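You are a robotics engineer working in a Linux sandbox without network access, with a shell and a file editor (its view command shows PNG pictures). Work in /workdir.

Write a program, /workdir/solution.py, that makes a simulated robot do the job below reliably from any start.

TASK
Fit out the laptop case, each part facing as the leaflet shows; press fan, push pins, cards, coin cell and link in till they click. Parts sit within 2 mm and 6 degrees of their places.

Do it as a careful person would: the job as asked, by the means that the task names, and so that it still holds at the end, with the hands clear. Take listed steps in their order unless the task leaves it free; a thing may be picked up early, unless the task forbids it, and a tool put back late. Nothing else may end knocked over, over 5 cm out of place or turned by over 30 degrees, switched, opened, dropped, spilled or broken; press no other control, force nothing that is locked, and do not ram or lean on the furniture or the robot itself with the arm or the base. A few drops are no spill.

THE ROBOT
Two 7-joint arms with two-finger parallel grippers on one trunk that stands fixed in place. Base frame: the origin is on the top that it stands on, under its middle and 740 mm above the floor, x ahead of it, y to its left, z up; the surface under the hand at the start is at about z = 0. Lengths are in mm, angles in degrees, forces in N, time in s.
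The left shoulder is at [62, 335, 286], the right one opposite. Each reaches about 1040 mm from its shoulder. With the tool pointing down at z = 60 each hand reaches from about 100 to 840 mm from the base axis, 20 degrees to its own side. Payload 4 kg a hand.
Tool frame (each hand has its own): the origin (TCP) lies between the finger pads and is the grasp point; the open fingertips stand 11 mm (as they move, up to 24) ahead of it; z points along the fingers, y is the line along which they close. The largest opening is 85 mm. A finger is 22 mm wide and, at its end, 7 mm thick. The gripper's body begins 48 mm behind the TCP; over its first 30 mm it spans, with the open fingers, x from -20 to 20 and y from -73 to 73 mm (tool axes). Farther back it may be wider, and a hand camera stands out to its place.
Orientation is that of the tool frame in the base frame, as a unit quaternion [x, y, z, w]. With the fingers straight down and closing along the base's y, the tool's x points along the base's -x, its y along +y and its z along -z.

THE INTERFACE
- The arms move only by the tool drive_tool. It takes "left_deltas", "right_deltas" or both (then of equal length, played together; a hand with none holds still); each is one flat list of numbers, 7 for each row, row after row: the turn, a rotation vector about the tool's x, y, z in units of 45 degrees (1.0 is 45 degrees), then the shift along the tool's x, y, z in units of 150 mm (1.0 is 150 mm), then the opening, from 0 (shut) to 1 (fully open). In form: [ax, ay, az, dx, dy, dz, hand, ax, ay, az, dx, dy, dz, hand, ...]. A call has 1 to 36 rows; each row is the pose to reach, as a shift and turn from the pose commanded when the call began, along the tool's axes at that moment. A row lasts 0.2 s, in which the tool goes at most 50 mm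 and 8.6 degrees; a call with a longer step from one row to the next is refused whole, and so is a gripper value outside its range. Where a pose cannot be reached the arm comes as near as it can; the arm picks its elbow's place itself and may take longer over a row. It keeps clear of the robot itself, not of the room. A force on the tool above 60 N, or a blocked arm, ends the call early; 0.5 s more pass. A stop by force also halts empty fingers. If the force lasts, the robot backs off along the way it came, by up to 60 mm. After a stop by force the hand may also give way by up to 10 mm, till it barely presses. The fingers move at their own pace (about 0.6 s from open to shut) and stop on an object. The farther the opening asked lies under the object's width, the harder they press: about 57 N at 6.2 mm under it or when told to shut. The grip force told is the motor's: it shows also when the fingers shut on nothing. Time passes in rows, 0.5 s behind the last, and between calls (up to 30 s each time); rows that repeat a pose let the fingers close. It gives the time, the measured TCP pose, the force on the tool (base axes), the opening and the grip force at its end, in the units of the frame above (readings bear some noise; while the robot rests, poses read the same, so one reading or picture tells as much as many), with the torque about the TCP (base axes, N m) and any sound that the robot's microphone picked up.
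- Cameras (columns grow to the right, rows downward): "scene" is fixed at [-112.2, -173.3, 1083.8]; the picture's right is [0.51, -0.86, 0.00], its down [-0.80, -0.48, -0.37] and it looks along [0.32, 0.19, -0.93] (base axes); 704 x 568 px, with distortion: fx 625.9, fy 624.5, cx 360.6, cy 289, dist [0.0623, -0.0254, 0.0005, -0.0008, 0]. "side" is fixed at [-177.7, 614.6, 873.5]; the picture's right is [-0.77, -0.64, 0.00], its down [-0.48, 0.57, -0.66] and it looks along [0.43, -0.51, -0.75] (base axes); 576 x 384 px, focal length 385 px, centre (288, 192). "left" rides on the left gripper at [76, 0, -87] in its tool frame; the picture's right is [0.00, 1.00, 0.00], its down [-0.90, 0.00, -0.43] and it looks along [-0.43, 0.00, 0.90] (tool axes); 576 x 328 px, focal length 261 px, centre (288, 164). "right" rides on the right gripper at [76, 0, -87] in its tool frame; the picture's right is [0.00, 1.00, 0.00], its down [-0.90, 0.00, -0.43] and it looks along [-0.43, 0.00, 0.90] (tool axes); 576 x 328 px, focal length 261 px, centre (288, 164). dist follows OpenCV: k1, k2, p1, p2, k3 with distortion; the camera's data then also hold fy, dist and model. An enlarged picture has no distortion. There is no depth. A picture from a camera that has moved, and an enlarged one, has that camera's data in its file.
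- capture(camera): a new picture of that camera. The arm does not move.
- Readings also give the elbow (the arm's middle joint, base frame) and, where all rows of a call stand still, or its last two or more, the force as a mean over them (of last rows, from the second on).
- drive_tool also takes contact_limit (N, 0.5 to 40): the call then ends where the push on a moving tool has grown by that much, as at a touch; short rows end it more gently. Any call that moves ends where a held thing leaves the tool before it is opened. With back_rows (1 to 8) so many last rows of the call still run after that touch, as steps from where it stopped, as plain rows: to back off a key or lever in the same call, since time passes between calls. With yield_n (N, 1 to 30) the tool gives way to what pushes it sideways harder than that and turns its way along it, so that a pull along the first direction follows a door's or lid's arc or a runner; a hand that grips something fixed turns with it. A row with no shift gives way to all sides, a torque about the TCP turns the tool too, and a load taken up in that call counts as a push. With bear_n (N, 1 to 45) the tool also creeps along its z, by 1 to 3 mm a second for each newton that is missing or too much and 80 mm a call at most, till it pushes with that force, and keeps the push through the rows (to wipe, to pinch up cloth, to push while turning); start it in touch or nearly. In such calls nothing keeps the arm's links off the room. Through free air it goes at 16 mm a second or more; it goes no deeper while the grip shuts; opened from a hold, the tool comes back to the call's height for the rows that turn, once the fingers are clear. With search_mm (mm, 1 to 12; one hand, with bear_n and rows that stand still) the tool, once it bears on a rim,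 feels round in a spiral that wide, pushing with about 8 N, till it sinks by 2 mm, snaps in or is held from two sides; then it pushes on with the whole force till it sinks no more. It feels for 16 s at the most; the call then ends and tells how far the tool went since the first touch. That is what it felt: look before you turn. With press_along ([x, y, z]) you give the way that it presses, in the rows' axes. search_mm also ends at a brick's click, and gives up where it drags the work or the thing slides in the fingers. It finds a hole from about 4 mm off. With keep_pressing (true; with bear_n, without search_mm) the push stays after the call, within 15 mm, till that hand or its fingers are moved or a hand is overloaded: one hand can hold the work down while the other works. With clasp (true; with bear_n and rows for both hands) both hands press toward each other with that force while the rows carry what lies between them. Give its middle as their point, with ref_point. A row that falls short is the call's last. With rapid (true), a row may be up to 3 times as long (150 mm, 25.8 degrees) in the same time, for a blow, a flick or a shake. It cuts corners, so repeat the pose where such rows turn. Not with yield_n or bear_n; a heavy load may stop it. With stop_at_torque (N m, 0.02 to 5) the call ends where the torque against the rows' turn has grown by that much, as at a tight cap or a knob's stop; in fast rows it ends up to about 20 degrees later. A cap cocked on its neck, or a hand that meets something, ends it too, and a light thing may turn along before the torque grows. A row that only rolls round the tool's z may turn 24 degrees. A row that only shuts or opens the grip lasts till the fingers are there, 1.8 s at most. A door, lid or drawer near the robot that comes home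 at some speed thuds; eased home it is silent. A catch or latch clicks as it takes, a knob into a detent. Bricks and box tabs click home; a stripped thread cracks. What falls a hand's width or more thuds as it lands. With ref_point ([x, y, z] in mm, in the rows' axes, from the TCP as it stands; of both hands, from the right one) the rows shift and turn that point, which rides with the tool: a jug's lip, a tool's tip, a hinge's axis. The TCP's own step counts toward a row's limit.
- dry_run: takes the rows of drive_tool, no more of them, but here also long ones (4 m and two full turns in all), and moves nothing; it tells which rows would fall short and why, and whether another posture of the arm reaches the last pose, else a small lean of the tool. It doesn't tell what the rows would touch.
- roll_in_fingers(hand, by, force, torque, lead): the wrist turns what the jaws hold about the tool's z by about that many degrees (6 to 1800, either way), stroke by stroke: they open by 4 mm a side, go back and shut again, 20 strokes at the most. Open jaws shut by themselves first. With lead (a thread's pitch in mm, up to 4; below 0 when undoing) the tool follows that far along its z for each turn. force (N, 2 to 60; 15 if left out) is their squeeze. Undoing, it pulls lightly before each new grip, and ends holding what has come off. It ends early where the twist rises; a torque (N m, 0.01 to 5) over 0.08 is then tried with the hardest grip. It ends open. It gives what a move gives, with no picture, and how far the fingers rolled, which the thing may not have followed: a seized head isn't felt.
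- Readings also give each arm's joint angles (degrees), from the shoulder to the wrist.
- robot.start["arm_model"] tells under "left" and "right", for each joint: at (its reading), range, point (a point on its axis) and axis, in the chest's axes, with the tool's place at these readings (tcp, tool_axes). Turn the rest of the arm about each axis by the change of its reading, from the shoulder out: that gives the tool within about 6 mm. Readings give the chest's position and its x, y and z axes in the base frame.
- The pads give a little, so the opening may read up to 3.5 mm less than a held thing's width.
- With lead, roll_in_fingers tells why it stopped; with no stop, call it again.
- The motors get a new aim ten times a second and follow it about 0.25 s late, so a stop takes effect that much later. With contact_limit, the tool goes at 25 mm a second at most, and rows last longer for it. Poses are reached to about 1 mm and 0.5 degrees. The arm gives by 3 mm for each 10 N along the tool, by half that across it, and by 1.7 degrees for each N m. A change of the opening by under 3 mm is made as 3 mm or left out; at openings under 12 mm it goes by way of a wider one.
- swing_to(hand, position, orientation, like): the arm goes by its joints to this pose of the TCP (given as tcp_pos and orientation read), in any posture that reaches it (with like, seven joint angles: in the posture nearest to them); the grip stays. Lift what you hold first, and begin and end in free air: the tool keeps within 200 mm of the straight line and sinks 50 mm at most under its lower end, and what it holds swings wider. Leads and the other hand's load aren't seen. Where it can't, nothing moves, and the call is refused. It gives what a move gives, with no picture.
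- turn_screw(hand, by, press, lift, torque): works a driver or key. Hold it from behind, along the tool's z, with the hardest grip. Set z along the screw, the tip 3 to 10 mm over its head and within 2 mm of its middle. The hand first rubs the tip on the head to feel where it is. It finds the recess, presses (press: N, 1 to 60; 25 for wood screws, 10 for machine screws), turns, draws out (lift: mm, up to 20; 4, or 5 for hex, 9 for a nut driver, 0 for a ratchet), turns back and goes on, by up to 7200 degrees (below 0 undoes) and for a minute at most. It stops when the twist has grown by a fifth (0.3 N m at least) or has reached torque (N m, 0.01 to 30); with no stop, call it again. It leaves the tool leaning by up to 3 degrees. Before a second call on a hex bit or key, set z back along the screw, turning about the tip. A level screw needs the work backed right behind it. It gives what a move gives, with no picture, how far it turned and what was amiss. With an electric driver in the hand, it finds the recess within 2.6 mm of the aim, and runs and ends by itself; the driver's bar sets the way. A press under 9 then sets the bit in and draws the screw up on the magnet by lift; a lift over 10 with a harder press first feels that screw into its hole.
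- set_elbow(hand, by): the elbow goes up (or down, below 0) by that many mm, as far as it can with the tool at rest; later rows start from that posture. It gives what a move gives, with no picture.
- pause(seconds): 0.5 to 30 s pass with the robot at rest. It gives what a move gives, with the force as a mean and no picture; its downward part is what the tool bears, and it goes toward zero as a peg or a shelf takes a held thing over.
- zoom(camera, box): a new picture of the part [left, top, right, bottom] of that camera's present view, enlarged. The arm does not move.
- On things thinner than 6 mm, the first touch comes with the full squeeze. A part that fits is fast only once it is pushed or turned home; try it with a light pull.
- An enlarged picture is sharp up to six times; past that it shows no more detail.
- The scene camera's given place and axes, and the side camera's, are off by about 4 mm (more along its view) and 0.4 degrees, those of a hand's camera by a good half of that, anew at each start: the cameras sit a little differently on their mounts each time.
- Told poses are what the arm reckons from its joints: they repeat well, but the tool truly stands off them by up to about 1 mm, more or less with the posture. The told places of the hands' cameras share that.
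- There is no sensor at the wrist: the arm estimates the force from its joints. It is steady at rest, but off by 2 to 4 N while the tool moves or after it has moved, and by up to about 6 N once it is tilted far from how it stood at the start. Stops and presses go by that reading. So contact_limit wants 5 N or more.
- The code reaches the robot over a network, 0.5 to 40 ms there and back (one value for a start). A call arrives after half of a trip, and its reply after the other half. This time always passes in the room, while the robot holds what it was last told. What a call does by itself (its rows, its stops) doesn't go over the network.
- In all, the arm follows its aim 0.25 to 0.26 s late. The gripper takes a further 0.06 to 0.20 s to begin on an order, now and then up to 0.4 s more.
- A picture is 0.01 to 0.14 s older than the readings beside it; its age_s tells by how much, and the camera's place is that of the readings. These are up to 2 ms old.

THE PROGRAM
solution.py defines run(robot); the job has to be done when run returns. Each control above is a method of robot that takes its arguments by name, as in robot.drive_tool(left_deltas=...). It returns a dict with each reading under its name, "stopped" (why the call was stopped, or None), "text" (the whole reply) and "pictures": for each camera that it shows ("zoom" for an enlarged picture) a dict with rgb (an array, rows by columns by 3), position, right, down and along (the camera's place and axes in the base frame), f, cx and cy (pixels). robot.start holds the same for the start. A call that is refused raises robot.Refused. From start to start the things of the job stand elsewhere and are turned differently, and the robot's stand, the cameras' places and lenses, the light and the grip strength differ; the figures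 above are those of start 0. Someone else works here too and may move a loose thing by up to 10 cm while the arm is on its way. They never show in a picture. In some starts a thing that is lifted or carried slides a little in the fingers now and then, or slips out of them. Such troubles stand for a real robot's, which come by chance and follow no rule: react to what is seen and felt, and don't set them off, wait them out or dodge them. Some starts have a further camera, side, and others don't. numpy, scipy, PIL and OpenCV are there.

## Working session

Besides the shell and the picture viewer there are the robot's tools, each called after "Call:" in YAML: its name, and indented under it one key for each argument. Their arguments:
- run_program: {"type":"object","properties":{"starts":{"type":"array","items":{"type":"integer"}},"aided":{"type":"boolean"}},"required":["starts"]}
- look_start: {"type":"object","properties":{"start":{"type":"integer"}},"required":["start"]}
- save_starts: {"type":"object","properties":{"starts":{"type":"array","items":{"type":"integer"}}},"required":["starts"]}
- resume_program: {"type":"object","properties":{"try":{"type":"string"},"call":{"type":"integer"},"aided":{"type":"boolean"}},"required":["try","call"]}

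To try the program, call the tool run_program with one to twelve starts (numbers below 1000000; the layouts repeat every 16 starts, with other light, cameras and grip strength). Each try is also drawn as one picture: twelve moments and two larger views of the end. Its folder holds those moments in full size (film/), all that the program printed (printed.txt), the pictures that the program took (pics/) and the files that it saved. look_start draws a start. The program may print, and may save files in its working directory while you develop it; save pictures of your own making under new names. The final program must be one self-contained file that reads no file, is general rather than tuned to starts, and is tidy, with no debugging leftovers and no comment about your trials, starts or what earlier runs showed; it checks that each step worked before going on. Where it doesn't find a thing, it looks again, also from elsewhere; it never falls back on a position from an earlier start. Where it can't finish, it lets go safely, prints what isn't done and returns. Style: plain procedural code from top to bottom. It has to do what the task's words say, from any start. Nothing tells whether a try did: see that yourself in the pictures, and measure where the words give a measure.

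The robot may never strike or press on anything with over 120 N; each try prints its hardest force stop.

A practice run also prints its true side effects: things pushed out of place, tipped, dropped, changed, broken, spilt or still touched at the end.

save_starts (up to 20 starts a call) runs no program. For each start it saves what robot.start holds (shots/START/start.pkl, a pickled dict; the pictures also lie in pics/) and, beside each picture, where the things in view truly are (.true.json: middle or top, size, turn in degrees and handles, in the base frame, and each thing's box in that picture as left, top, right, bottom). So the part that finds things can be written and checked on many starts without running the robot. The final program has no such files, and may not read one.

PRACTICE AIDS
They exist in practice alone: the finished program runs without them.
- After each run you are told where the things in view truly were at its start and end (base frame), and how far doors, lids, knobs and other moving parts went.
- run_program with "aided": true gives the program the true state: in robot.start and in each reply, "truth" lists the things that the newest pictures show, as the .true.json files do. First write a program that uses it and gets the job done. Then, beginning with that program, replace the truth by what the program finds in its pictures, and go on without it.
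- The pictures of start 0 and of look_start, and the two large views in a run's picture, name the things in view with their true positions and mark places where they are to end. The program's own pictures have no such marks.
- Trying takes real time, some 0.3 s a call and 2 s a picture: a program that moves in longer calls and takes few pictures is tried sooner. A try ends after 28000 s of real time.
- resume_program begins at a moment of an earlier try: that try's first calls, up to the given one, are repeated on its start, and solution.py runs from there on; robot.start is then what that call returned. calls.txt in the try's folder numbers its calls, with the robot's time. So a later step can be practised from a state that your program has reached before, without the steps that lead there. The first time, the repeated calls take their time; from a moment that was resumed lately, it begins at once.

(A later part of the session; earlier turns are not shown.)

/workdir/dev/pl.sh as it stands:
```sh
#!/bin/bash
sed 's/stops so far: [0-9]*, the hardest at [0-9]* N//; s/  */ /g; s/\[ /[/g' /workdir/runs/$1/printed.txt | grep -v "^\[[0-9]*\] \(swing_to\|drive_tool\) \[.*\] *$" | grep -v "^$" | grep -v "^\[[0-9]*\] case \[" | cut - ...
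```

Call:
run_program:
  starts: [13]
  aided: true

```text
start 13: the program ran to its end; ended at 987 s after 537 calls; force stops 0; side effects: none; picture: runs/014_start13/film.png
truly, at the start (base frame, mm): blue touchpad board middle [440.0, -468.0, 15.0], turned -90.0 degrees; long battery pack middle [337.0, 125.0, 16.0], turned -95.0 degrees; laptop speaker middle [150.0, 235.0, 18.0], turned -95.0 degrees; lid hinge middle [164.0, 83.0, 18.0], turned -95.0 degrees; laptop speaker middle [145.0, 179.0, 18.0], turned -95.0 degrees; lid hinge middle [110.0, 88.0, 18.0], turned -95.0 degrees; copper heat sink middle [253.0, 177.0, 16.0], turned -95.0 degrees; green port board middle [417.0, -602.0, 17.0], turned -90.0 degrees; cooling fan middle [242.0, 57.0, 18.0], turned -95.0 degrees; push pin middle [121.0, -580.0, 6.0], turned -86.0 degrees; push pin middle [439.0, -713.0, 6.0], turned -7.0 degrees; green memory module middle [371.0, -460.0, 15.0], turned -90.0 degrees; green memory module middle [307.0, -460.0, 15.0], turned 90.0 degrees; red storage card middle [245.0, -466.0, 15.0], turned -90.0 degrees; coin cell middle [321.0, -616.0, 15.0], turned -90.0 degrees; radio card middle [321.0, -554.0, 15.0], turned -90.0 degrees
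truly, at the end (base frame, mm): blue touchpad board middle [440.0, -468.0, 15.0], turned -90.0 degrees; long battery pack middle [337.0, 125.0, 16.0], turned -95.0 degrees; laptop speaker middle [150.0, 235.0, 18.0], turned -95.0 degrees; lid hinge middle [164.0, 83.0, 18.0], turned -95.0 degrees; laptop speaker middle [219.0, -67.0, 16.0], turned -90.0 degrees; lid hinge middle [110.0, 88.0, 18.0], turned -95.0 degrees; copper heat sink middle [345.0, -104.0, 17.0], turned -90.0 degrees; green port board middle [313.0, -325.0, 17.0], turned -90.0 degrees; cooling fan middle [242.0, 57.0, 18.0], turned -95.0 degrees; push pin middle [253.0, -219.0, 19.0], turned 167.0 degrees; push pin middle [368.0, -142.0, 21.0], turned 139.0 degrees; green memory module middle [371.0, -460.0, 15.0], turned -90.0 degrees; green memory module middle [307.0, -460.0, 15.0], turned 90.0 degrees; red storage card middle [245.0, -466.0, 15.0], turned -90.0 degrees; coin cell middle [321.0, -612.0, 15.0], turned -87.0 degrees; radio card middle [321.0, -553.0, 15.0], turned -88.0 degrees
4.    14. ] yaw -88 lean 1.3 moved 2
[952] PLAN coin right tilt 0.0 cost 0.29 
[956] lower short 0.11 lat [0.26 0.08] F [2.7, 0.6, 1.6] False
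[957] drive_tool  [ 321.81 -614.38   40.09] [3.7, 2.0, 2.2] stopped in row 3 (right hand): the held thing left the tool; the commanded pose is now the measured one
[959] pick FAILED the grip did not take: 17.9 0.0
[959] step failed: the grip did not take: 17.9 0.0
[960] ====== 15 radio
[965] locate 91 radio 0.81 [ 321.3 -554.6   13.1] yaw -90 lean 0.7 moved 1
[965] PLAN radio right tilt 8.0 cost 1.84 
[969] lower short -0.1 lat [ 0.36 -0.05] F [3.4, 2.3, 1.2] False
[972] pick FAILED the grip did not take: 21.2 18.0
[972] step failed: the grip did not take: 21.2 18.0
[978] locate 93 radio 0.84 [ 321.3 -554.4   13.5] yaw -90 lean 0.8 moved 0
[978] PLAN radio right tilt 8.0 cost 1.84 
[982] lower short 0.19 lat [ 0.16 -0.77] F [1.4, 0.0, 1.9] False
[985] pick FAILED the grip did not take: 16.4 0.2
[985] step failed: the grip did not take: 16.4 0.2
```

```bash
cd /workdir; sed -i 's/| cut -c1/| grep -v "^$" | grep -v "^\\[[0-9]*\\] case \\[" | cut -c1/' dev/pl.sh; dev/pl.sh 014_start13 260 | grep -v seek
```

```text
[29] fix left [0.52 1.21 -0.83 -0.01 -0.07 -0.1 ]
[45] fix right [1.27 -0.78 -2.37 -0.02 0.08 -0.13]
[121] ====== 0 speaker
[163] locate 2 speaker 0.93 [145.1 178.9 12.7] yaw -96 lean 0.2 moved 1
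[163] PLAN speaker right tilt 0.0 cost 0.19 
[167] lower short -0.36 lat [-0.05 0.98] F [1.8, 0.1, 3.2] False
[170] picked 22.0 19.0
[174] inhand 3 speaker [-0. 0.1 -0.28 0.17 0.05 -0.4 ] [0.86]
[177] lower short 0.67 lat [0.16 -0.41] F [2.4, 2.5, 2.3] False
[184] CHECK 7 [0.64 0.12 0.45] [0.45 -0.24 0.12 -0.15 0.43 0.2 ] [0.98 0.92]
[184] ====== 1 speaker
[188] act FAILED swing_to was refused: it found no way there; nothing moved
[188] refused right [65.3 39.2 -0.9 92.7 -10.6 51. -65.5] -> [73. 56. 0. 56. -23. 73. -71.] [215. 134. 98.] [130. 293. 117.] other [-9.6 -16. 0.4 92.2 0.3 103.8 0. ]
[188] act FAILED swing_to was refused: it found no way there; nothing moved
[188] refused right [65.3 39.2 -0.9 92.7 -10.6 51. -65.5] -> [73. 56. 0. 56. -23. 73. -71.] [215. 134. 98.] [130. 293. 117.] other [-9.6 -16. 0.4 92.2 0.3 103.8 0. ]
[192] act FAILED swing_to was refused: it found no way there; nothing moved
[192] refused right [53.1 28.3 1.5 90.4 -10.6 64. -50.5] -> [73. 56. 0. 56. -23. 73. -71.] [307. 65. 201.] [130. 293. 117.] other [-9.6 -16. 0.4 92.2 0.3 103.7 0. ]
[197] act FAILED swing_to was refused: it found no way there; nothing moved
[197] refused right [54.2 28.4 3. 90.3 -11.1 64.3 -50.3] -> [73. 56. 0. 56. -23. 73. -71.] [307. 65. 200.] [130. 293. 117.] other [-9.5 -16. 0.4 92.2 0.3 103.8 0. ]
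[214] act FAILED swing_to was refused: it found no way there; nothing moved
[214] refused right [32.5 37.9 -1. 65.3 -15.6 80.9 -54.2] -> [73. 56. 0. 56. -23. 73. -71.] [470. 39. 250.] [130. 293. 117.] other [-9.5 -16. 0.4 92.2 0.3 103.8 0. ]
[229] act FAILED swing_to was refused: it found no way there; nothing moved
[229] refused right [33.2 37.9 0.4 65.3 -16.5 81. -54. ] -> [73. 56. 0. 56. -23. 73. -71.] [470. 40. 250.] [130. 293. 117.] other [-9.5 -16. 0.4 92.2 0.3 103.8 -0.1]
[229] two_views FAILED every way was refused
[229] choose FAILED every way was refused
[229] step failed: every way was refused
[229] act FAILED swing_to was refused: it found no way there; nothing moved
[229] refused right [33.2 37.9 0.4 65.3 -16.5 81. -54. ] -> [73. 56. 0. 56. -23. 73. -71.] [470. 40. 250.] [130. 293. 117.] other [-9.5 -16. 0.4 92.2 0.3 103.8 -0.1]
[229] act FAILED swing_to was refused: it found no way there; nothing moved
[229] refused right [33.2 37.9 0.4 65.3 -16.5 81. -54. ] -> [73. 56. 0. 56. -23. 73. -71.] [470. 40. 250.] [130. 293. 117.] other [-9.5 -16. 0.4 92.2 0.3 103.8 -0.1]
[235] act FAILED swing_to was refused: it found no way there; nothing moved
[235] refused right [50.6 28.3 -0.8 90.5 -10.9 63.8 -50.3] -> [73. 56. 0. 56. -23. 73. -71.] [307. 65. 201.] [130. 293. 117.] other [-9.5 -16. 0.4 92.2 0.3 103.8 0. ]
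[240] act FAILED swing_to was refused: it found no way there; nothing moved
[240] refused right [52.6 28.3 0.9 90.5 -10.5 63.8 -50.8] -> [73. 56. 0. 56. -23. 73. -71.] [307. 65. 200.] [130. 293. 117.] other [-9.5 -16. 0.4 92.2 0.3 103.8 0. ]
[256] act FAILED swing_to was refused: it found no way there; nothing moved
[256] refused right [33. 37.6 0.2 65.6 -16.5 80.7 -53.8] -> [73. 56. 0. 56. -23. 73. -71.] [470. 39. 251.] [130. 293. 117.] other [-9.5 -16. 0.4 92.2 0.3 103.8 -0.1]
[272] act FAILED swing_to was refused: it found no way there; nothing moved
[272] refused right [32.7 37.8 -0.1 65.6 -16.5 80.7 -53.8] -> [73. 56. 0. 56. -23. 73. -71.] [471. 39. 250.] [130. 293. 117.] other [-9.5 -16. 0.4 92.2 0.3 103.8 -0.1]
[272] two_views FAILED every way was refused
[272] choose FAILED every way was refused
[272] step failed: every way was refused
[272] ====== 4 port
[282] locate 9 port 0.79 [416.9 -602.3 12.4] yaw -90 lean 0.5 moved 1
[282] PLAN port right tilt 0.0 cost 0.6 
[287] lower short -0.06 lat [0.46 -0.5 ] F [1.2, 1.2, 0.1] False
[290] picked 43.9 17.3
[295] inhand 10 port [-0.09 -0.56 0.09 -0.07 -0.34 -0.14] [0.8]
[298] lower short 1.56 lat [-0.42 0.11] F [1.1, 1.2, 8.3] False
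[305] CHECK 14 [0.68 -0.06 0.41] [0.26 -0.12 -0.09 0.38 0.15 -0.47] [0.74 0.82]
[305] ====== 7 sink
[314] locate 16 sink 0.74 [250.3 138.4 16.6] yaw -96 lean 1.9 moved 1
[314] PLAN sink right tilt 1.99 cost 0.05 
[318] lower short 0.47 lat [-0.39 -0.58] F [1.7, -1.3, 0.8] False
[322] picked 10.0 27.3
[325] inhand 17 sink [0.49 0.12 0.13 0.14 -0.83 -0.26] [0.75]
[328] lower short 0.55 lat [-0.41 0.35] F [1.5, 0.8, 4.1] False
[336] CHECK 21 [0.6 0.84 0.32] [-0.42 -0.41 0.8 0.22 0.24 0.01] [0.83 0.8 ]
[336] ====== 8 pin
[353] locate 23 pin 0.89 [441.3 -713.1 5.9] yaw 175 lean 0.4 moved 2
[353] PLAN pin right tilt 8.0 cost 2.49 
[358] lower short -0.54 lat [0.47 0.38] F [2.1, -0.1, 2.1] False
[360] picked 10.8 21.7
[377] inhand 24 pin [-1.19 -0.06 -0.08 0. 0.4 0.06] [0.89]
[379] lower short 1.64 lat [0.13 -0.03] F [3.1, 0.2, 3.8] False
[391] CHECK 28 [0.64 0.39 7.58] [0.4 0.13 0.83 0.01 7.23 -2.29] [0.99 0.92]
[397] lower short 1.36 lat [0.36 -0.03] F [1.4, 1.3, 6.6] False
[398] drive_tool [369.14 -142.02 51.45] [0.9, 0.3, 10.7] heard: snap
[401] press right True [1 1 7]@[0.4 -0. 1.4] [1 0 11]@[0.5 -0.2 0.3]SNAP
[405] CHECK 31 [1.3 -1.27 6.82] [-1.26 1.02 1.07 -0.02 3.31 -5.96] [0.49 0.79]
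[411] lower short -0.28 lat [-0.22 -0.32] F [0.3, 0.7, 2.6] False
[413] press right True
[418] CHECK 34 [0.57 -0.67 8.12] [-0.66 0.02 0.79 0. 8.07 -0.94] [0.98 0.94]
[423] lower short 0.31 lat [0.23 0.02] F [3.4, 1.4, 2.6] False
[425] press right True
[430] CHECK 37 [0.52 -0.51 7.83] [-0.5 -0.13 0.71 0.02 7.78 -0.88] [0.97 0.88]
[430] step failed: the part is not home
[447] locate 39 pin 0.93 [368.7 -141.7 19.3] yaw -54 lean 88.1 moved 1
[447] PLAN pin left tilt 2.3 cost 0.04 
[452] lower short 0.08 lat [0.01 0.04] F [0.3, -0.4, 1.0] False
[455] picked 10.8 24.7
[460] inhand 40 pin [-2.93 0.31 0.99 -0.02 -7.79 0.06] [0.73]
[462] inhand 42 pin [-0.63 0.04 0.08 -0.02 0.06 -0.04] [0.68]
[465] lower short 1.4 lat [0.28 0.53] F [1.8, 3.6, -1.1] False
[475] CHECK 46 [0.28 -0.25 1.92] [-0.25 -0.28 0.17 0. 1.28 1.43] [1. 0.9]
[480] lower short 0.39 lat [-0.24 -0.13] F [1.2, -1.4, 0.1] False
[493] press left False [0 -1 7]@[0.1 -0.7 -0.5] [0 0 10]@[0.2 -1. -0.6] [-1 1 14]@[0.3 -1.2 -0.7] [-1 2 18]@[0.4 -1.5 -0.8] [-2 2 21]@[0.4 -1.6 -0.9] [-1 3 24]@[0.1 -2. -1. ] [-1 3 28]@[0.1 -2.1 -1. ]
[497] CHECK 49 [0.34 -0. 4.28] [0. 0.37 0.26 -0.04 1.83 -3.87] [0.91 0.8 ]
[503] lower short 0.4 lat [0.92 -0.83] F [0.1, -0.5, 2.4] False
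[521] press left False [0 -1 6]@[0.8 -0.8 0.3] [-1 0 9]@[0.9 -0.9 0.2] [-2 2 13]@[0.9 -1. 0.1] [-3 3 18]@[0.9 -1.3 0. ] [-3 3 20]@[0.8 -1.3 -0.2] [-3 4 24]@[0.8 -1.5 -0.3] [-4 4 28]@[0.8 -1.6 -0.4] [-4 4 32]@[0.7 -1.6 -0.4] [-3 5 34]@[0.6 -1.8 -0.5] [-4 5 39]@
[526] CHECK 52 [0.09 0.28 0.61] [0.28 -0.01 0.11 -0. 0.6 -0.08] [1. 0.82]
[526] ====== 9 pin
[539] locate 54 pin 0.91 [121.7 -581.5 5.5] yaw 94 lean 0.6 moved 2
[539] PLAN pin right tilt 15.0 cost 12.57 stage
[544] lower short 0.57 lat [-0.08 -0.23] F [2.2, 2.0, 2.1] False
[547] picked 10.8 23.2
[555] swing_to [229.24 -216.46 64.22] [3.4, 0.7, 0.0] stopped (right hand): the held thing left the tool; the commanded pose is now the measured one
[555] step failed: stopped on the way
[583] locate 57 pin 0.29 [257.1 -219. 19.2] yaw 1 lean 71.4 moved 4
[617] locate 60 pin 0.33 [255.5 -218.8 20.2] yaw -1 lean 70.8 moved 2
[652] locate 63 pin 0.33 [255.1 -218.9 20.3] yaw 1 lean 68.8 moved 2
[689] locate 66 pin 0.25 [268.8 -213.9 11.9] yaw -100 lean 0.8 moved 17
[727] locate 69 pin 0.3 [255.7 -219.1 20.1] yaw 2 lean 73.0 moved 2
[763] locate 72 pin 0.32 [255.9 -219. 20.3] yaw 2 lean 74.5 moved 3
[798] locate 75 pin 0.31 [256. -219. 20.4] yaw 0 lean 73.8 moved 3
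[836] locate 78 pin 0.32 [255.8 -218.9 20.3] yaw 2 lean 73.1 moved 3
[872] locate 81 pin 0.33 [255.7 -218.7 20.3] yaw 0 lean 73.4 moved 2
[911] locate 84 pin 0.32 [255.3 -218.9 20.2] yaw 0 lean 69.4 moved 2
[928] choose FAILED no pin was found within reach
[928] step failed: no pin was found within reach
[928] ====== 12 coin
[939] locate 87 coin 0.88 [321.2 -616.4 13.8] yaw -91 lean 1.7 moved 1
[939] PLAN coin right tilt 0.0 cost 0.29 
[943] lower short -0.12 lat [0.4 -0.39] F [0.0, -0.3, 3.5] False
[946] pick FAILED the grip did not take: 17.6 0.1
[946] step failed: the grip did not take: 17.6 0.1
[952] locate 89 coin 0.9 [321.3 -614. 14. ] yaw -88 lean 1.3 moved 2
[952] PLAN coin right tilt 0.0 cost 0.29 
[956] lower short 0.11 lat [0.26 0.08] F [2.7, 0.6, 1.6] False
[957] drive_tool [321.81 -614.38 40.09] [3.7, 2.0, 2.2] stopped in row 3 (right hand): the held thing left the tool; the commanded pose is now the measured one
[959] pick FAILED the grip did not take: 17.9 0.0
[959] step failed: the grip did not take: 17.9 0.0
[960] ====== 15 radio
[965] locate 91 radio 0.81 [321.3 -554.6 13.1] yaw -90 lean 0.7 moved 1
[965] PLAN radio right tilt 8.0 cost 1.84 
[969] lower short -0.1 lat [0.36 -0.05] F [3.4, 2.3, 1.2] False
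[972] pick FAILED the grip did not take: 21.2 18.0
[972] step failed: the grip did not take: 21.2 18.0
[978] locate 93 radio 0.84 [321.3 -554.4 13.5] yaw -90 lean 0.8 moved 0
[978] PLAN radio right tilt 8.0 cost 1.84 
[982] lower short 0.19 lat [0.16 -0.77] F [1.4, 0.0, 1.9] False
[985] pick FAILED the grip did not take: 16.4 0.2
[985] step failed: the grip did not take: 16.4 0.2
```

```bash
cd /workdir; wc -l src/*.py dev/*.py; cat src/a_head.py src/b_shapes.py
```

```text
    95 src/a_head.py
   202 src/b_shapes.py
   225 src/c_arm.py
   130 src/d_see.py
   165 src/e_find.py
   186 src/f_plan.py
   171 src/g_look.py
   239 src/h_job.py
    61 dev/ba.py
    46 dev/ba2.py
    33 dev/base.py
    23 dev/cal.py
     1 dev/cases.py
    16 dev/e1.py
    17 dev/e2.py
    22 dev/e3.py
    56 dev/e4.py
    26 dev/e5.py
    29 dev/edges.py
   167 dev/kin.py
    64 dev/lib.py
    47 dev/mk.py
    44 dev/models.py
    38 dev/parts.py
     6 dev/parts0.py
    28 dev/pv.py
    15 dev/r1.py
    20 dev/rp.py
   116 dev/see.py
     4 dev/sh.py
    87 dev/shapes.py
    46 dev/t1.py
    26 dev/t2.py
    23 dev/t3.py
    77 dev/tail.py
    25 dev/util.py
     5 dev/v1.py
     8 dev/v2.py
    19 dev/v3.py
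    20 dev/v4.py
    20 dev/v5.py
     8 dev/v6.py
    14 dev/v7.py
     7 dev/v8.py
  2677 total
"""Fits out the laptop case in the leaflet's order, guided by the hand cameras.

Every thing is a small model of convex bodies. Models are found in overview pictures, fitted to the edges
of close pictures, and then picked, set on their seats, pressed and checked one after the other.
Lengths are in mm and angles in degrees; poses are 4 x 4 matrices in the base frame.
"""
from itertools import islice

import cv2
import numpy as np
from numpy.linalg import inv, norm
from scipy.spatial import ConvexHull
from scipy.spatial.transform import Rotation

S = {}
SIDE = {'left': 1, 'right': -1}
OTHER = {'left': 'right', 'right': 'left'}


class Failed(Exception):
    """A step did not work; the caller looks again and tries anew."""


class Refusal(Failed):
    """The robot would not take an order."""


# ---------------------------------------------------------------- poses

def turn(axis, degrees=1.0):
    return cv2.Rodrigues(np.asarray(axis, float) * np.radians(degrees))[0]


def rotvec(R):
    return Rotation.from_matrix(R).as_rotvec(degrees=True)


def frame(R=np.eye(3), p=(0, 0, 0)):
    T = np.eye(4)
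    T[:3, :3], T[:3, 3] = R, p
    return T


def shift(x, y, z):
    return frame(p=(x, y, z))


def rx(a):
    return frame(turn((1, 0, 0), a))


def ry(a):
    return frame(turn((0, 1, 0), a))


def rz(a):
    return frame(turn((0, 0, 1), a))


def apply(T, P):
    return np.asarray(P, float) @ T[:3, :3].T + T[:3, 3]


def gap(A, B):
    """The shift and the turn that lead from pose A to pose B, in A's axes."""
    D = inv(A) @ B
    return np.r_[D[:3, 3], rotvec(D[:3, :3])]


def nudge(d):
    return frame(turn(d[3:]), d[:3])


def unit(v):
    return v / (norm(v, axis=-1, keepdims=True) + 1e-9)


def heading(v):
    return np.degrees(np.arctan2(v[1], v[0]))


def lean(T):
    """How far a pose's z is from upright."""
    return np.degrees(np.arccos(np.clip(T[2, 2], -1, 1)))


def raised(T, by):
    return shift(0, 0, by) @ T


def pointing(yaw, tilt=0.0):
    """A tool that points down with its camera toward yaw; a tilt above 0 swings the fingers toward the camera."""
    return rz(yaw) @ ry(-tilt) @ rx(180)


# ---------------------------------------------------------------- models

def solid(points, colour, crisp=True):
    """A convex body with its planes and edges. Only a crisp body shows edges inside its outline."""
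    points = np.asarray(points, float)
    hull = ConvexHull(points)
    planes, face = np.unique(hull.equations.round(4) + 0.0, axis=0, return_inverse=True)
    edges = []
    for i, (corners, neighbours) in enumerate(zip(hull.simplices, hull.neighbors)):
        for k, j in enumerate(neighbours):
            if i < j and face[i] != face[j]:
                one, other = planes[face[i], :3], planes[face[j], :3]
                edges.append([*points[np.delete(corners, k)].ravel(), *one, *other, crisp and one @ other < 0.75])
    return dict(points=points, planes=planes, edges=np.array(edges), colour=colour)


def oblong(x, y, w, d):
    return np.array([(-w, -d), (w, -d), (w, d), (-w, d)]) / 2 + (x, y)


def circle(x, y, r, n=24):
    a = np.arange(n) * 2 * np.pi / n
    return np.c_[np.cos(a), np.sin(a)] * r * (1 + 3.3 / n ** 2) + (x, y)


def rounded(w, d, radii):
    """An oblong with its corners rounded, counterclockwise from the upper right one."""
    corners = []
    for k, (corner, r) in enumerate(zip(((1, 1), (-1, 1), (-1, -1), (1, -1)), radii)):
        a = np.radians(90 * k + np.linspace(0, 90, 5))
        corners.append(np.multiply(corner, (w / 2 - r, d / 2 - r)) + r * np.c_[np.cos(a), np.sin(a)])
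    return np.vstack(corners)


def level(outline, z):
    return np.c_[outline, np.full(len(outline), z)]


def prism(outline, z0, z1, colour):
    return solid(np.r_[level(outline, z0), level(outline, z1)], colour)


def level_rings(rings, n):
    return np.vstack([level(circle(0, 0, r, n), z) for r, z in rings])


def lathed(x, y, rings, colour, n=24):
    return solid(level_rings(rings, n) + (x, y, 0), colour, False)


def box(x, y, w, d, z0, z1, colour, bevel=0.0):
    if not bevel:
        return prism(oblong(x, y, w, d), z0, z1, colour)
    b = 2 * bevel
    rings = [(w - b, d - b, z) for z in (z0, z1)]
    rings += [(w - u, d - v, z) for u, v in ((0, b), (b, 0)) for z in (z0 + bevel, z1 - bevel)]
    return solid(np.vstack([level(oblong(x, y, u, v), z) for u, v, z in rings]), colour, False)


def mark(outline, z, colour):
    """A print, or the rim of a hole, on a level face."""
    points, up = level(outline, z), np.tile((0, 0, 1, 0, 0, 1, 1), (len(outline), 1))
    return dict(prism(outline, z - 0.2, z + 0.01, colour), edges=np.c_[points, np.roll(points, 1, 0), up])


def lug(x, y, facing, length, z0, z1, colour):
    """A chamfered guide whose inner face is at (x, y) and looks along the given angle."""
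    side = [(0, z0), (-2, z0), (-2, z1), (-1.2, z1), (0, z1 - 1.6)]
    points = [(u, v, z) for u, z in side for v in (-length / 2, length / 2)]
    return solid(apply(shift(x, y, 0) @ rz(facing), points), colour)


def corner_lugs(x, y, w, d, play, inset, length, z0, z1, colour):
    lugs = []
    for u in (-1, 1):
        for v in (-1, 1):
            lugs.append(lug(x + u * (w / 2 + play), y + v * (d / 2 - inset), 90 + 90 * u, length, z0, z1, colour))
            lugs.append(lug(x + u * (w / 2 - inset), y + v * (d / 2 + play), -90 * v, length, z0, z1, colour))
    return lugs


def peg(x, y, top):
    return lathed(x, y, ((1.6, FLOOR), (1.6, top - 2), (0.6, top)), 'dark', 12)


def model(solids):
    joined = {key: np.vstack([s[key] for s in solids]) for key in ('points', 'planes', 'edges')}
    return dict(joined, solids=solids, first=np.cumsum([0] + [len(s['planes']) for s in solids[:-1]]))


FLOOR, BOARD = 11.0, 13.5


def case_solids():
    """The case in its jig: x to the right and y upward as in the leaflet, z from the bench."""
    s = [box(0, 0.7, 347, 238.6, 0, 8, 'orange'), box(0, 1, 316, 210, 8, FLOOR, 'grey'), box(0, 36, 176, 126, FLOOR, BOARD, 'dark')]
    for y in (75, 29):
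        s += [mark(oblong(18, y, 65.8, 27.8), 15.3, 'dark'), box(18, y + 17.25, 55.7, 3.5, BOARD, 15.8, 'white')]
        s += corner_lugs(18, y, 68, 30, 0.25, 3, 5.1, BOARD, 18.1, 'white')
    s += [mark(oblong(8, -11, 77.8, 19.8), 15.3, 'dark'), box(50.45, -11, 4, 10, BOARD, 15.8, 'white')]
    s += corner_lugs(8, -11, 80, 22, 0.25, 3, 5.1, BOARD, 18.1, 'white')
    s += [prism(circle(-62, -5, 9.5), BOARD, 15.5, 'white')]
    s += [box(-58, 61, 23.9, 23.9, BOARD, 16.85, 'green'), mark(oblong(-58, 61, 12.1, 10.1), 16.95, 'metal')]
    s += [box(81.5, 9, 12, 12, 14.7, 16.5, 'white'), lug(73.7, 9, 0, 8.1, 14.7, 19.3, 'white')]
    s += [box(125, y, 39.7, d, FLOOR, 12.7, 'grey') for y, d in ((65, 7.7), (25, 19.6), (-7, 7.7))]
    s += [peg(110, y, 19.1) for y in (65, -7)]
    s += corner_lugs(-124.05, 19, 52, 52, 0.4, 4.5, 8, FLOOR, 16, 'grey')
    s += corner_lugs(0, -65, 84, 40, 0.35, 3.5, 6, FLOOR, 13.45, 'grey')
    for u in (-1, 1):
        s += [prism(circle(-58, 61 + 23 * u, 5.05), BOARD, 17, 'yellow'), mark(circle(-58, 61 + 23 * u, 2.3), 17, 'dark')]
        s += [lug(-58, 61 + 30.35 * u, -90 * u, 10.1, BOARD, 20.05, 'white')]
        s += [lug(79.5, 9 + 7.3 * u, -90 * u, 6.1, 14.7, 19.3, 'white'), lug(-140.05, 61 + 8.5 * u, -90 * u, 8, FLOOR, 16, 'grey')]
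        s += [peg(u * x, y, 18.7) for x, y in ((135, 88.5), (109, 88.5), (134, -37), (134, -93))]
        s += [box(72 * u, -65, 11.7, 39.7, FLOOR, 14.3, 'grey'), lug(98.5 * u, -81, 90 + 90 * u, 14, FLOOR, 19, 'grey')]
        s += [box(158 * u, 1, 4, 208, 8, 20, 'dark', 0.6), box(0, 0.85 + 105.35 * u, 320.2, 4, 8, 20, 'dark', 0.6)]
        for v in (-1, 1):
            s += [lug(-62 + 7.25 * u, -5 + 7.25 * v, heading((-u, -v)), 5, BOARD, 17.8, 'white')]
            s += [lug(-58 + 16.35 * u, 61 + 25 * v, 90 + 90 * u, 6.1, BOARD, 20.05, 'white')]
            s += [lug(84 * u, -65 + 27.5 * v, -90 * v, 14, FLOOR, 19, 'grey')]
            s += [box(165 * u, 0.8 + 94.2 * v, 6.55, 26.1, 8, 15.05, 'white'), box(146.5 * u, 0.8 + 113.2 * v, 26.1, 6.55, 8, 15.05, 'white')]
    return s


def port_solids():
    s = [box(0, 0, 44, 84, 0, 1.6, 'green'), box(-7, 11.2, 19.9, 27.9, 1.6, 3.7, 'dark'), box(-7, 28.5, 10, 3.5, 1.6, 4.1, 'white')]
    s += corner_lugs(-7, 11.2, 22, 30, 0.3, 3, 5.1, 1.6, 6.55, 'white')
    s += [box(-14.5, -20, 12, 12, 1.6, 3.8, 'white'), lug(-6.7, -20, 180, 8.1, 1.6, 6.6, 'white')]
    s += [lug(-12.5, -20 + 7.3 * v, -90 * v, 6.1, 1.6, 6.6, 'white') for v in (-1, 1)]
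    s += [box(16.2, y, 11.9, 13.8, 1.6, 7.4, 'metal') for y in (-26.4, 0, 26.4)]
    return s + [mark(circle(-15, y, 2.05), 1.6, 'hole') for y in (-36, 36)]


SHAPES = {name: model(solids) for name, solids in dict(
    case=case_solids(),
    port=port_solids(),
    leaflet=[solid(apply(rx(59.3), box(0, 149, 424, 298, -2, 0, 'white')['points']), 'white', False)],
    stand=[lathed(0, 0, ((44, 0), (44, 70)), 'dark', 12), box(-25, 0, 190, 54, 70, 95, 'dark')]
    + [lathed(55, y, ((44, 0), (44, 280)), 'white', 12) for y in (-330, 330)],
    speaker=[box(0, 0, 21.9, 44, 0, 8.9, 'black', 1.2), mark(oblong(0, 0, 14.1, 28.1), 9.1, 'metal'),
             mark(oblong(0, 0, 8, 20), 9.12, 'black')]
    + [s for y in (-28, 28) for s in (prism(circle(0, y, 6.2), 0, 4, 'blue'), mark(circle(0, y, 2), 4, 'hole'))],
    hinge=[box(0, 3.5, 39.6, 17.8, 0, 2, 'metal', 0.3), box(0, 1.2, 13.9, 13.1, 2, 8.6, 'metal'),
           solid([(x, y, z) for x in (-19.9, 19.9) for y, z in circle(9.85, 5, 3.5)], 'dark')]
    + [mark(circle(x, 0, 2.35), 2, 'hole') for x in (-13, 13)],
    touchpad=[box(0, 0, 84, 40, 0, 1.6, 'blue'), box(0, 0, 6, 24, 1.6, 3.4, 'white')]
    + [box(x, 0, 14.1, 14.1, 1.6, 2.9, 'dark') for x in (-18, 18)],
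    fan=[prism(rounded(52, 52, (1, 1, 5, 5)), 0, 8.8, 'black'), mark(oblong(0, 23.45, 50, 5), 9, 'yellow'),
         mark(circle(0, -2.05, 7.85), 9.1, 'metal')],
    sink=[box(0, 0, 31.6, 59.8, 0, 2, 'metal', 0.3), mark(oblong(0, 0, 26.1, 26.1), 2.1, 'orange'),
          box(-40.1, 0, 104.1, 10, 2.4, 5.7, 'orange', 0.8), box(-66, 0, 51.7, 15.8, -5.9, 2.4, 'orange')]
    + [mark(circle(0, y, 2.8), 2, 'hole') for y in (-23, 23)],
    pin=[solid(apply(ry(90), level_rings(rings, n)), 'white', False)
         for rings, n in ((((5.3, 0), (5.5, 0.2), (5.5, 7.8), (5.3, 8)), 24), (((2.05, 0), (2.05, -4.2), (1.05, -5.8)), 16))],
    memory=[box(0, 0, 68, 30, 0, 1.6, 'green'), mark(oblong(-0.2, 13.35, 65.3, 3.2), 1.6, 'yellow')]
    + [box(x, -1.95, 12, 16, 1.6, 4.1, 'dark') for x in (-24, -8, 8, 24)],
    coin=[lathed(0, 0, ((9.6, 0), (9.9, 0.3), (9.9, 2.9), (9.6, 3.2)), 'metal', 32),
          mark(oblong(0, 0, 8, 1.7), 3.2, 'dark'), mark(oblong(0, 0, 1.7, 8), 3.2, 'dark')],
    storage=[box(0, 0, 80.1, 22, 0, 1.6, 'red'), mark(oblong(38.2, 0.2, 3.5, 19.2), 1.6, 'yellow'),
             box(20, 0, 14, 14, 1.6, 3.9, 'dark'), box(-13.55, 0, 38.1, 15.1, 1.6, 4.1, 'white')],
    link=[box(0, 0, 44, 13.9, 0, 3.3, 'orange')] + [box(x, 0, 12, 11.9, 3.3, 5.6, 'black') for x in (-14.5, 14.5)],
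    radio=[box(0, 0, 22.1, 30, 0, 1.6, 'blue'), mark(oblong(-0.2, 13.35, 19.3, 3.2), 1.6, 'yellow'),
           box(0, -2.85, 19, 21, 1.6, 4.1, 'metal')],
    battery=[box(0, 0, 195.9, 53.6, 0, 6, 'black', 0.6), box(107, 17.4, 5.6, 9.7, 1.4, 5, 'white'),
             mark(oblong(64.1, 18.4, 60, 15.9), 6.3, 'black')]
    + [mark(oblong(x, -7.3, 87.6, 38.4), 6, 'metal') for x in (-51.05, 51.05)]).items()}


def tip_z(opening):
    """How far the fingertips stand ahead of the TCP."""
    return np.sqrt(57.49 ** 2 - (opening / 2 - 5.7) ** 2) - 33.0


def finger_solids(opening):
    """In the tool's frame: the two layers of each finger's pad, and last the two links that carry them."""
    outline = rounded(22, 37.5, (6, 6, 0.5, 0.5)) + (0, tip_z(opening) - 18.75)
    layers = [(s * (opening / 2 + a), s * (opening / 2 + b)) for a, b in ((0, 1.55), (1.55, 6.6)) for s in (-1, 1)]
    pads = [solid([(x, y, z) for x, z in outline for y in ys], 'dark') for ys in layers]
    return pads + [box(0, s * (opening / 2 + 15), 30, 34, -70, tip_z(opening) - 33, 'dark') for s in (-1, 1)]


def crossings(shape, points, eye):
    """For each point and each body: where the line from the point (0) to the eye (1) enters and leaves it."""
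    planes = shape['planes'].astype(np.float32)
    at_point = np.float32(points) @ planes[:, :3].T + planes[:, 3] + 0.06
    slope = np.float32(eye - points) @ planes[:, :3].T
    t = -at_point / np.where(np.abs(slope) < 1e-6, 1e-6, slope)
    enter = np.maximum.reduceat(np.where(slope < -1e-6, t, 0), shape['first'], axis=1).clip(0)
    leave = np.minimum.reduceat(np.where(slope < -1e-6, 1, t), shape['first'], axis=1)
    return enter, leave


def hidden(shape, T, points, eye):
    enter, leave = crossings(shape, apply(inv(T), points), apply(inv(T), eye))
    return (enter < leave).any(1)


def distances(shape, T, points):
    """How far each point is from a shape at the least; below 0 inside it."""
    beyond = apply(inv(T), points) @ shape['planes'][:, :3].T + shape['planes'][:, 3]
    return np.maximum.reduceat(beyond, shape['first'], axis=1).min(1)
```

```bash
cd /workdir; cat src/c_arm.py
```

```text
# ---------------------------------------------------------------- the arms

CAMERA = frame(np.array([[0, -0.9029, -0.4299], [1, 0, 0], [0, -0.4299, 0.9029]]), (76.0, 0.0, -87.0))
HAND_BALLS = np.array([(0, -50, -58, 24), (0, 0, -62, 22), (0, 50, -58, 24), (0, -25, -100, 34), (0, 25, -100, 34),
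                       (0, 0, -130, 42), (0, 0, -180, 46), (84, 0, -98, 34), (58, -25, -168, 30), (58, 25, -168, 30)], float)
STAND_BALLS = np.array([(0, 0, 10, 52), (0, 0, 50, 45), (45, 0, 85, 36), (0, 0, 90, 38), (-50, 0, 85, 40), (-95, 0, 85, 40)]
                       + [(-0.28 * z + 22, 0, z, 30) for z in range(130, 900, 45)]
                       + [(55, y, z, 58) for y in (-330, 330) for z in range(10, 320, 50)], float)
CLUTTER = 24.0
CARRY = 38.0


def act(name, **arguments):
    try:
        S['now'] = {**S['now'], **getattr(S['robot'], name)(**arguments)}
    except S['robot'].Refused as refusal:
        raise Refusal(f'{name} was refused: {refusal}')
    S['clicked'] |= any(line.startswith('heard') and ('snap' in line or 'click' in line) for line in S['now']['text'].split('\n'))
    return S['now']


def tool(hand):
    """The tool's pose, brought in line with the place that the hand's camera told last."""
    return frame(Rotation.from_quat(S['now'][hand + '_orientation']).as_matrix(), S['now'][hand + '_tcp_pos'] + S['bias'][hand])


def force(hand):
    return np.array(S['now'][hand + '_contact_force'], float)


def joints(hand):
    return np.array(S['now'][hand + '_joint angles'], float)


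def opening(hand):
    return S['now'][hand + '_opening']


def shoulder(hand):
    return np.array([60.0, 330.0 * SIDE[hand], 286.0])


def forward(hand, q):
    """The tool's pose, and each joint's place and axis, at these joint angles."""
    arm = S['arm'][hand]
    R, p, points, axes = np.eye(3), S['chest'], [], []
    for at, point, axis, angle in zip(arm['at'], arm['point'], arm['axis'], q):
        points.append(R @ point + p)
        axes.append(R @ axis)
        R = R @ turn(axis, angle - at)
        p = points[-1] - R @ point
    return frame(R @ arm['tool_axes'].T, R @ arm['tcp'] + p), np.array(points), np.array(axes)


def posture(hand, T):
    """Joint angles for a pose with the elbow up, or None where it is out of reach or near a joint's end."""
    wrist = apply(T, (0, 0, -310)) - shoulder(hand)
    if not 248 < norm(wrist) < 715:
        return None
    bend = np.degrees(np.arccos((norm(wrist) ** 2 - 421 ** 2 - 314 ** 2) / (2 * 421 * 314)))
    rise = np.degrees(np.arctan2(norm(wrist[:2]), wrist[2]) - np.arcsin(314 * np.sin(np.radians(bend)) / norm(wrist)))
    q = np.array([-SIDE[hand] * heading(wrist), rise, 0, bend, 0, 0, 0])
    at, _, axes = forward(hand, q)
    basis = np.c_[np.cross(axes[5], axes[4]), axes[5], axes[4]]
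    q[4:] = Rotation.from_matrix(basis.T @ T[:3, :3] @ at[:3, :3].T @ basis).as_euler('ZYZ', degrees=True)
    if abs(q[4]) > 90:
        q[4:] = q[4] + 180, -q[5], q[6] + 180
    for _ in range(8):
        at, points, axes = forward(hand, q)
        miss = np.r_[(T[:3, 3] - at[:3, 3]) / 300, cv2.Rodrigues(T[:3, :3] @ at[:3, :3].T)[0].ravel()]
        if np.abs(miss).max() < 5e-3:
            q, limits = (q + 180) % 360 - 180, S['arm'][hand]['range']
            return q if min((q - limits[:, 0]).min(), (limits[:, 1] - q).min()) > 1.5 and abs(q[6]) < 168 else None
        J = np.c_[np.cross(axes, at[:3, 3] - points) / 300, axes].T * (1, 1, 0.1, 1, 1, 1, 1)
        q = q + np.degrees(J.T @ np.linalg.solve(J @ J.T + 1e-3 * np.eye(6), miss)) * (1, 1, 0.1, 1, 1, 1, 1)
    return None


def balls(hand, q):
    """The tool's pose, and balls (x, y, z, radius) that hold the hand and the arm from above the shoulder."""
    T, points, _ = forward(hand, q)
    links = np.r_[np.linspace(points[1], points[3], 7)[4:], np.linspace(points[3], points[5], 6)[1:],
                  np.linspace(points[5], points[6], 4)[1:3]]
    return T, np.r_[np.c_[apply(T, HAND_BALLS[:, :3]), HAND_BALLS[:, 3]], np.c_[links, np.full(len(links), 50)]]


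def room_for(hand, these):
    """The least room between these balls and the walls, the leaflet, the robot's stand and the parked arm."""
    P, r = these[:, :3], these[:, 3]
    fixed = np.r_[STAND_BALLS, S['parked'].get(OTHER[hand], np.zeros((0, 4))) + (0, 0, 0, 25)]
    room = [(norm(P[:, None] - fixed[:, :3], axis=2) - fixed[:, 3]).min(1),
            S['bench'][1, 0] - P[:, 0], P[:, 1] - S['bench'][0, 1] + 30, S['bench'][1, 1] + 30 - P[:, 1]]
    if S['leaflet'] is not None:
        x, y, z = apply(inv(S['leaflet']), P).T
        room.append(np.max([np.abs(x) - 212, -y, 0.51 * z - 0.86 * y, z - 258], axis=0) - 4)
    return (np.min(room, axis=0) - r).min()


def clearance(hand, q, width=30.0, load=None, travelling=False):
    """The least room around the arm; a travelling hand and its load also keep above what lies on the bench."""
    T, body = balls(hand, q)
    low = [(x, y * (width / 2 + 3), z, 5) for x in (-7, 7) for y in (-1, 1) for z in (tip_z(width) - 5, -10)]
    low = np.array(low) if load is None else np.r_[low, level(load, 0)]
    low[:, :3] = apply(T, low[:, :3])
    room = [room_for(hand, np.r_[body, low]), (body[:, 2] - body[:, 3]).min() - (CLUTTER if travelling else 4)]
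    return min(room + [(low[:, 2] - low[:, 3]).min() - CLUTTER - 5] * travelling)


def reachable(hand, T, width=30.0, load=None):
    q = posture(hand, T)
    return q is not None and clearance(hand, q, width, load) > 0


def drive(hand, poses, grip=None, **options):
    """Plays poses as rows of one call; grip is the opening to ask for, in mm."""
    S['grip'][hand] = S['grip'][hand] if grip is None else float(np.clip(grip / 85, 0, 1))
    steps = [gap(tool(hand), pose).round(4) for pose in poses]
    rows = [float(v) for d in steps for v in (*(d[3:] / 45), *(d[:3] / 150), S['grip'][hand])]
    return act('drive_tool', **{hand + '_deltas': rows}, **options)


def move(hand, T, grip=None, step=30.0, **options):
    """Goes straight to a pose, without the turn if that is too small to be made. Tells why it was stopped, if it was."""
    A = tool(hand)
    d = gap(A, T)
    d[3:] *= norm(d[3:]) > 0.5
    n = int(np.clip(max(norm(d[:3]) / step, norm(d[3:]) / 6) + 1, 1, 35))
    return drive(hand, [A @ nudge(d * min(k / n, 1)) for k in range(1, n + 2)], grip, **options)['stopped']


def set_fingers(hand, width):
    drive(hand, [tool(hand)] * 4, width)


def holding(hand):
    return S['now'][hand + '_gripper_force'] > 4 and opening(hand) > 3


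def swing(hand, T, q):
    """Goes by the joints, in stretches short enough to be taken as they are."""
    start = joints(hand)
    n = int(np.abs(q - start)[:6].max() / 50) + 1
    for k in range(1, n + 1):
        like = start + (q - start) * k / n
        pose = T if k == n else forward(hand, like)[0]
        act('swing_to', hand=hand, position=pose[:3, 3].tolist(), like=like.tolist(),
            orientation=Rotation.from_matrix(pose[:3, :3]).as_quat().tolist())
        if S['now']['stopped']:
            raise Failed('stopped on the way')


def ways(hand, T, load):
    """The clear ways to a pose, the lowest first: where to rise to, and the poses and joint angles to swing through."""
    A, front = tool(hand), shift(*shoulder(hand)) @ shift(230, -130 * SIDE[hand], -70) @ pointing(0)
    for detour in [[]] + [[(via, posture(hand, via))] for via in (front, parking(hand))]:
        for height in (0, 45, 65, 100, 160, 240, 330, 420):
            start, end = (raised(pose, max(height - pose[2, 3], 0)) for pose in (A, T))
            stops = detour + [(end, posture(hand, end))]
            chain = [posture(hand, start) if height > A[2, 3] + 1 else joints(hand)] + [q for _, q in stops]
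            if all(q is not None for q in chain) and all(
                    clearance(hand, q, opening(hand), load, True) > 0
                    for one, other in zip(chain, chain[1:]) for q in np.linspace(one, other, 18)[1:]):
                yield start, stops


def travel(hand, T, load=None):
    """Goes to a pose: up, across and down, with the other arm parked."""
    if not S['idle'][OTHER[hand]]:
        park(OTHER[hand])
    S['idle'][hand] = False
    for refused in range(0, 12, 2):
        start, stops = next(islice(ways(hand, T, load), refused, None), (None, None))
        if start is None:
            raise Failed('there is no clear way')
        if start[2, 3] > tool(hand)[2, 3] + 1 and move(hand, start):
            raise Failed('stopped on the way up')
        try:
            for pose, q in stops:
                swing(hand, pose, q)
            break
        except Refusal:
            continue
    else:
        raise Failed('every way was refused')
    if norm(gap(tool(hand), T)) > 2.5 and move(hand, T) or norm(gap(tool(hand), T)) > 6:
        raise Failed('stopped on the way down')


def parking(hand):
    """A folded pose above the arm's base, turned as far outward as the walls allow."""
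    for angle in (90, 70, 50, 30, 10, -10):
        T = shift(*shoulder(hand)) @ rz(SIDE[hand] * angle) @ shift(190, 0, 170) @ pointing(0)
        P = balls(hand, posture(hand, T))[1]
        if (SIDE[hand] * (P[:, 1] - S['bench'][int(hand == 'left'), 1]) + P[:, 3]).max() < 0:
            break
    return T


def park(hand):
    other, S['idle'][OTHER[hand]] = S['idle'][OTHER[hand]], True
    try:
        travel(hand, parking(hand))
    finally:
        S['idle'][OTHER[hand]] = other
    S['idle'][hand] = True


def set_bench(corners):
    """Notes the bench's least and greatest x and y, and where the arms then park."""
    S['bench'] = np.array(corners, float)
    S['parked'] = {hand: balls(hand, posture(hand, parking(hand)))[1] for hand in SIDE}
    S['idle'] = {hand: norm(gap(tool(hand), parking(hand))) < 10 for hand in SIDE}


def wake(robot):
    arms = {hand: {key: np.array(value, float) for key, value in robot.start['arm_model'][hand].items()} for hand in SIDE}
    for arm in arms.values():
        arm['axis'] = unit(arm['axis'])
    S.clear()
    S.update(robot=robot, now=robot.start, arm=arms, chest=np.array(robot.start['chest position'], float), leaflet=None,
             grip=dict.fromkeys(SIDE, 1.0), random=np.random.default_rng(0),
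             fix=dict.fromkeys(SIDE, np.eye(4)), bias=dict.fromkeys(SIDE, np.zeros(3)), clicked=False, load=None, white={}, case=None, placed={}, things=[], views=[])
    set_bench([(-100, -430), (650, 430)])
```

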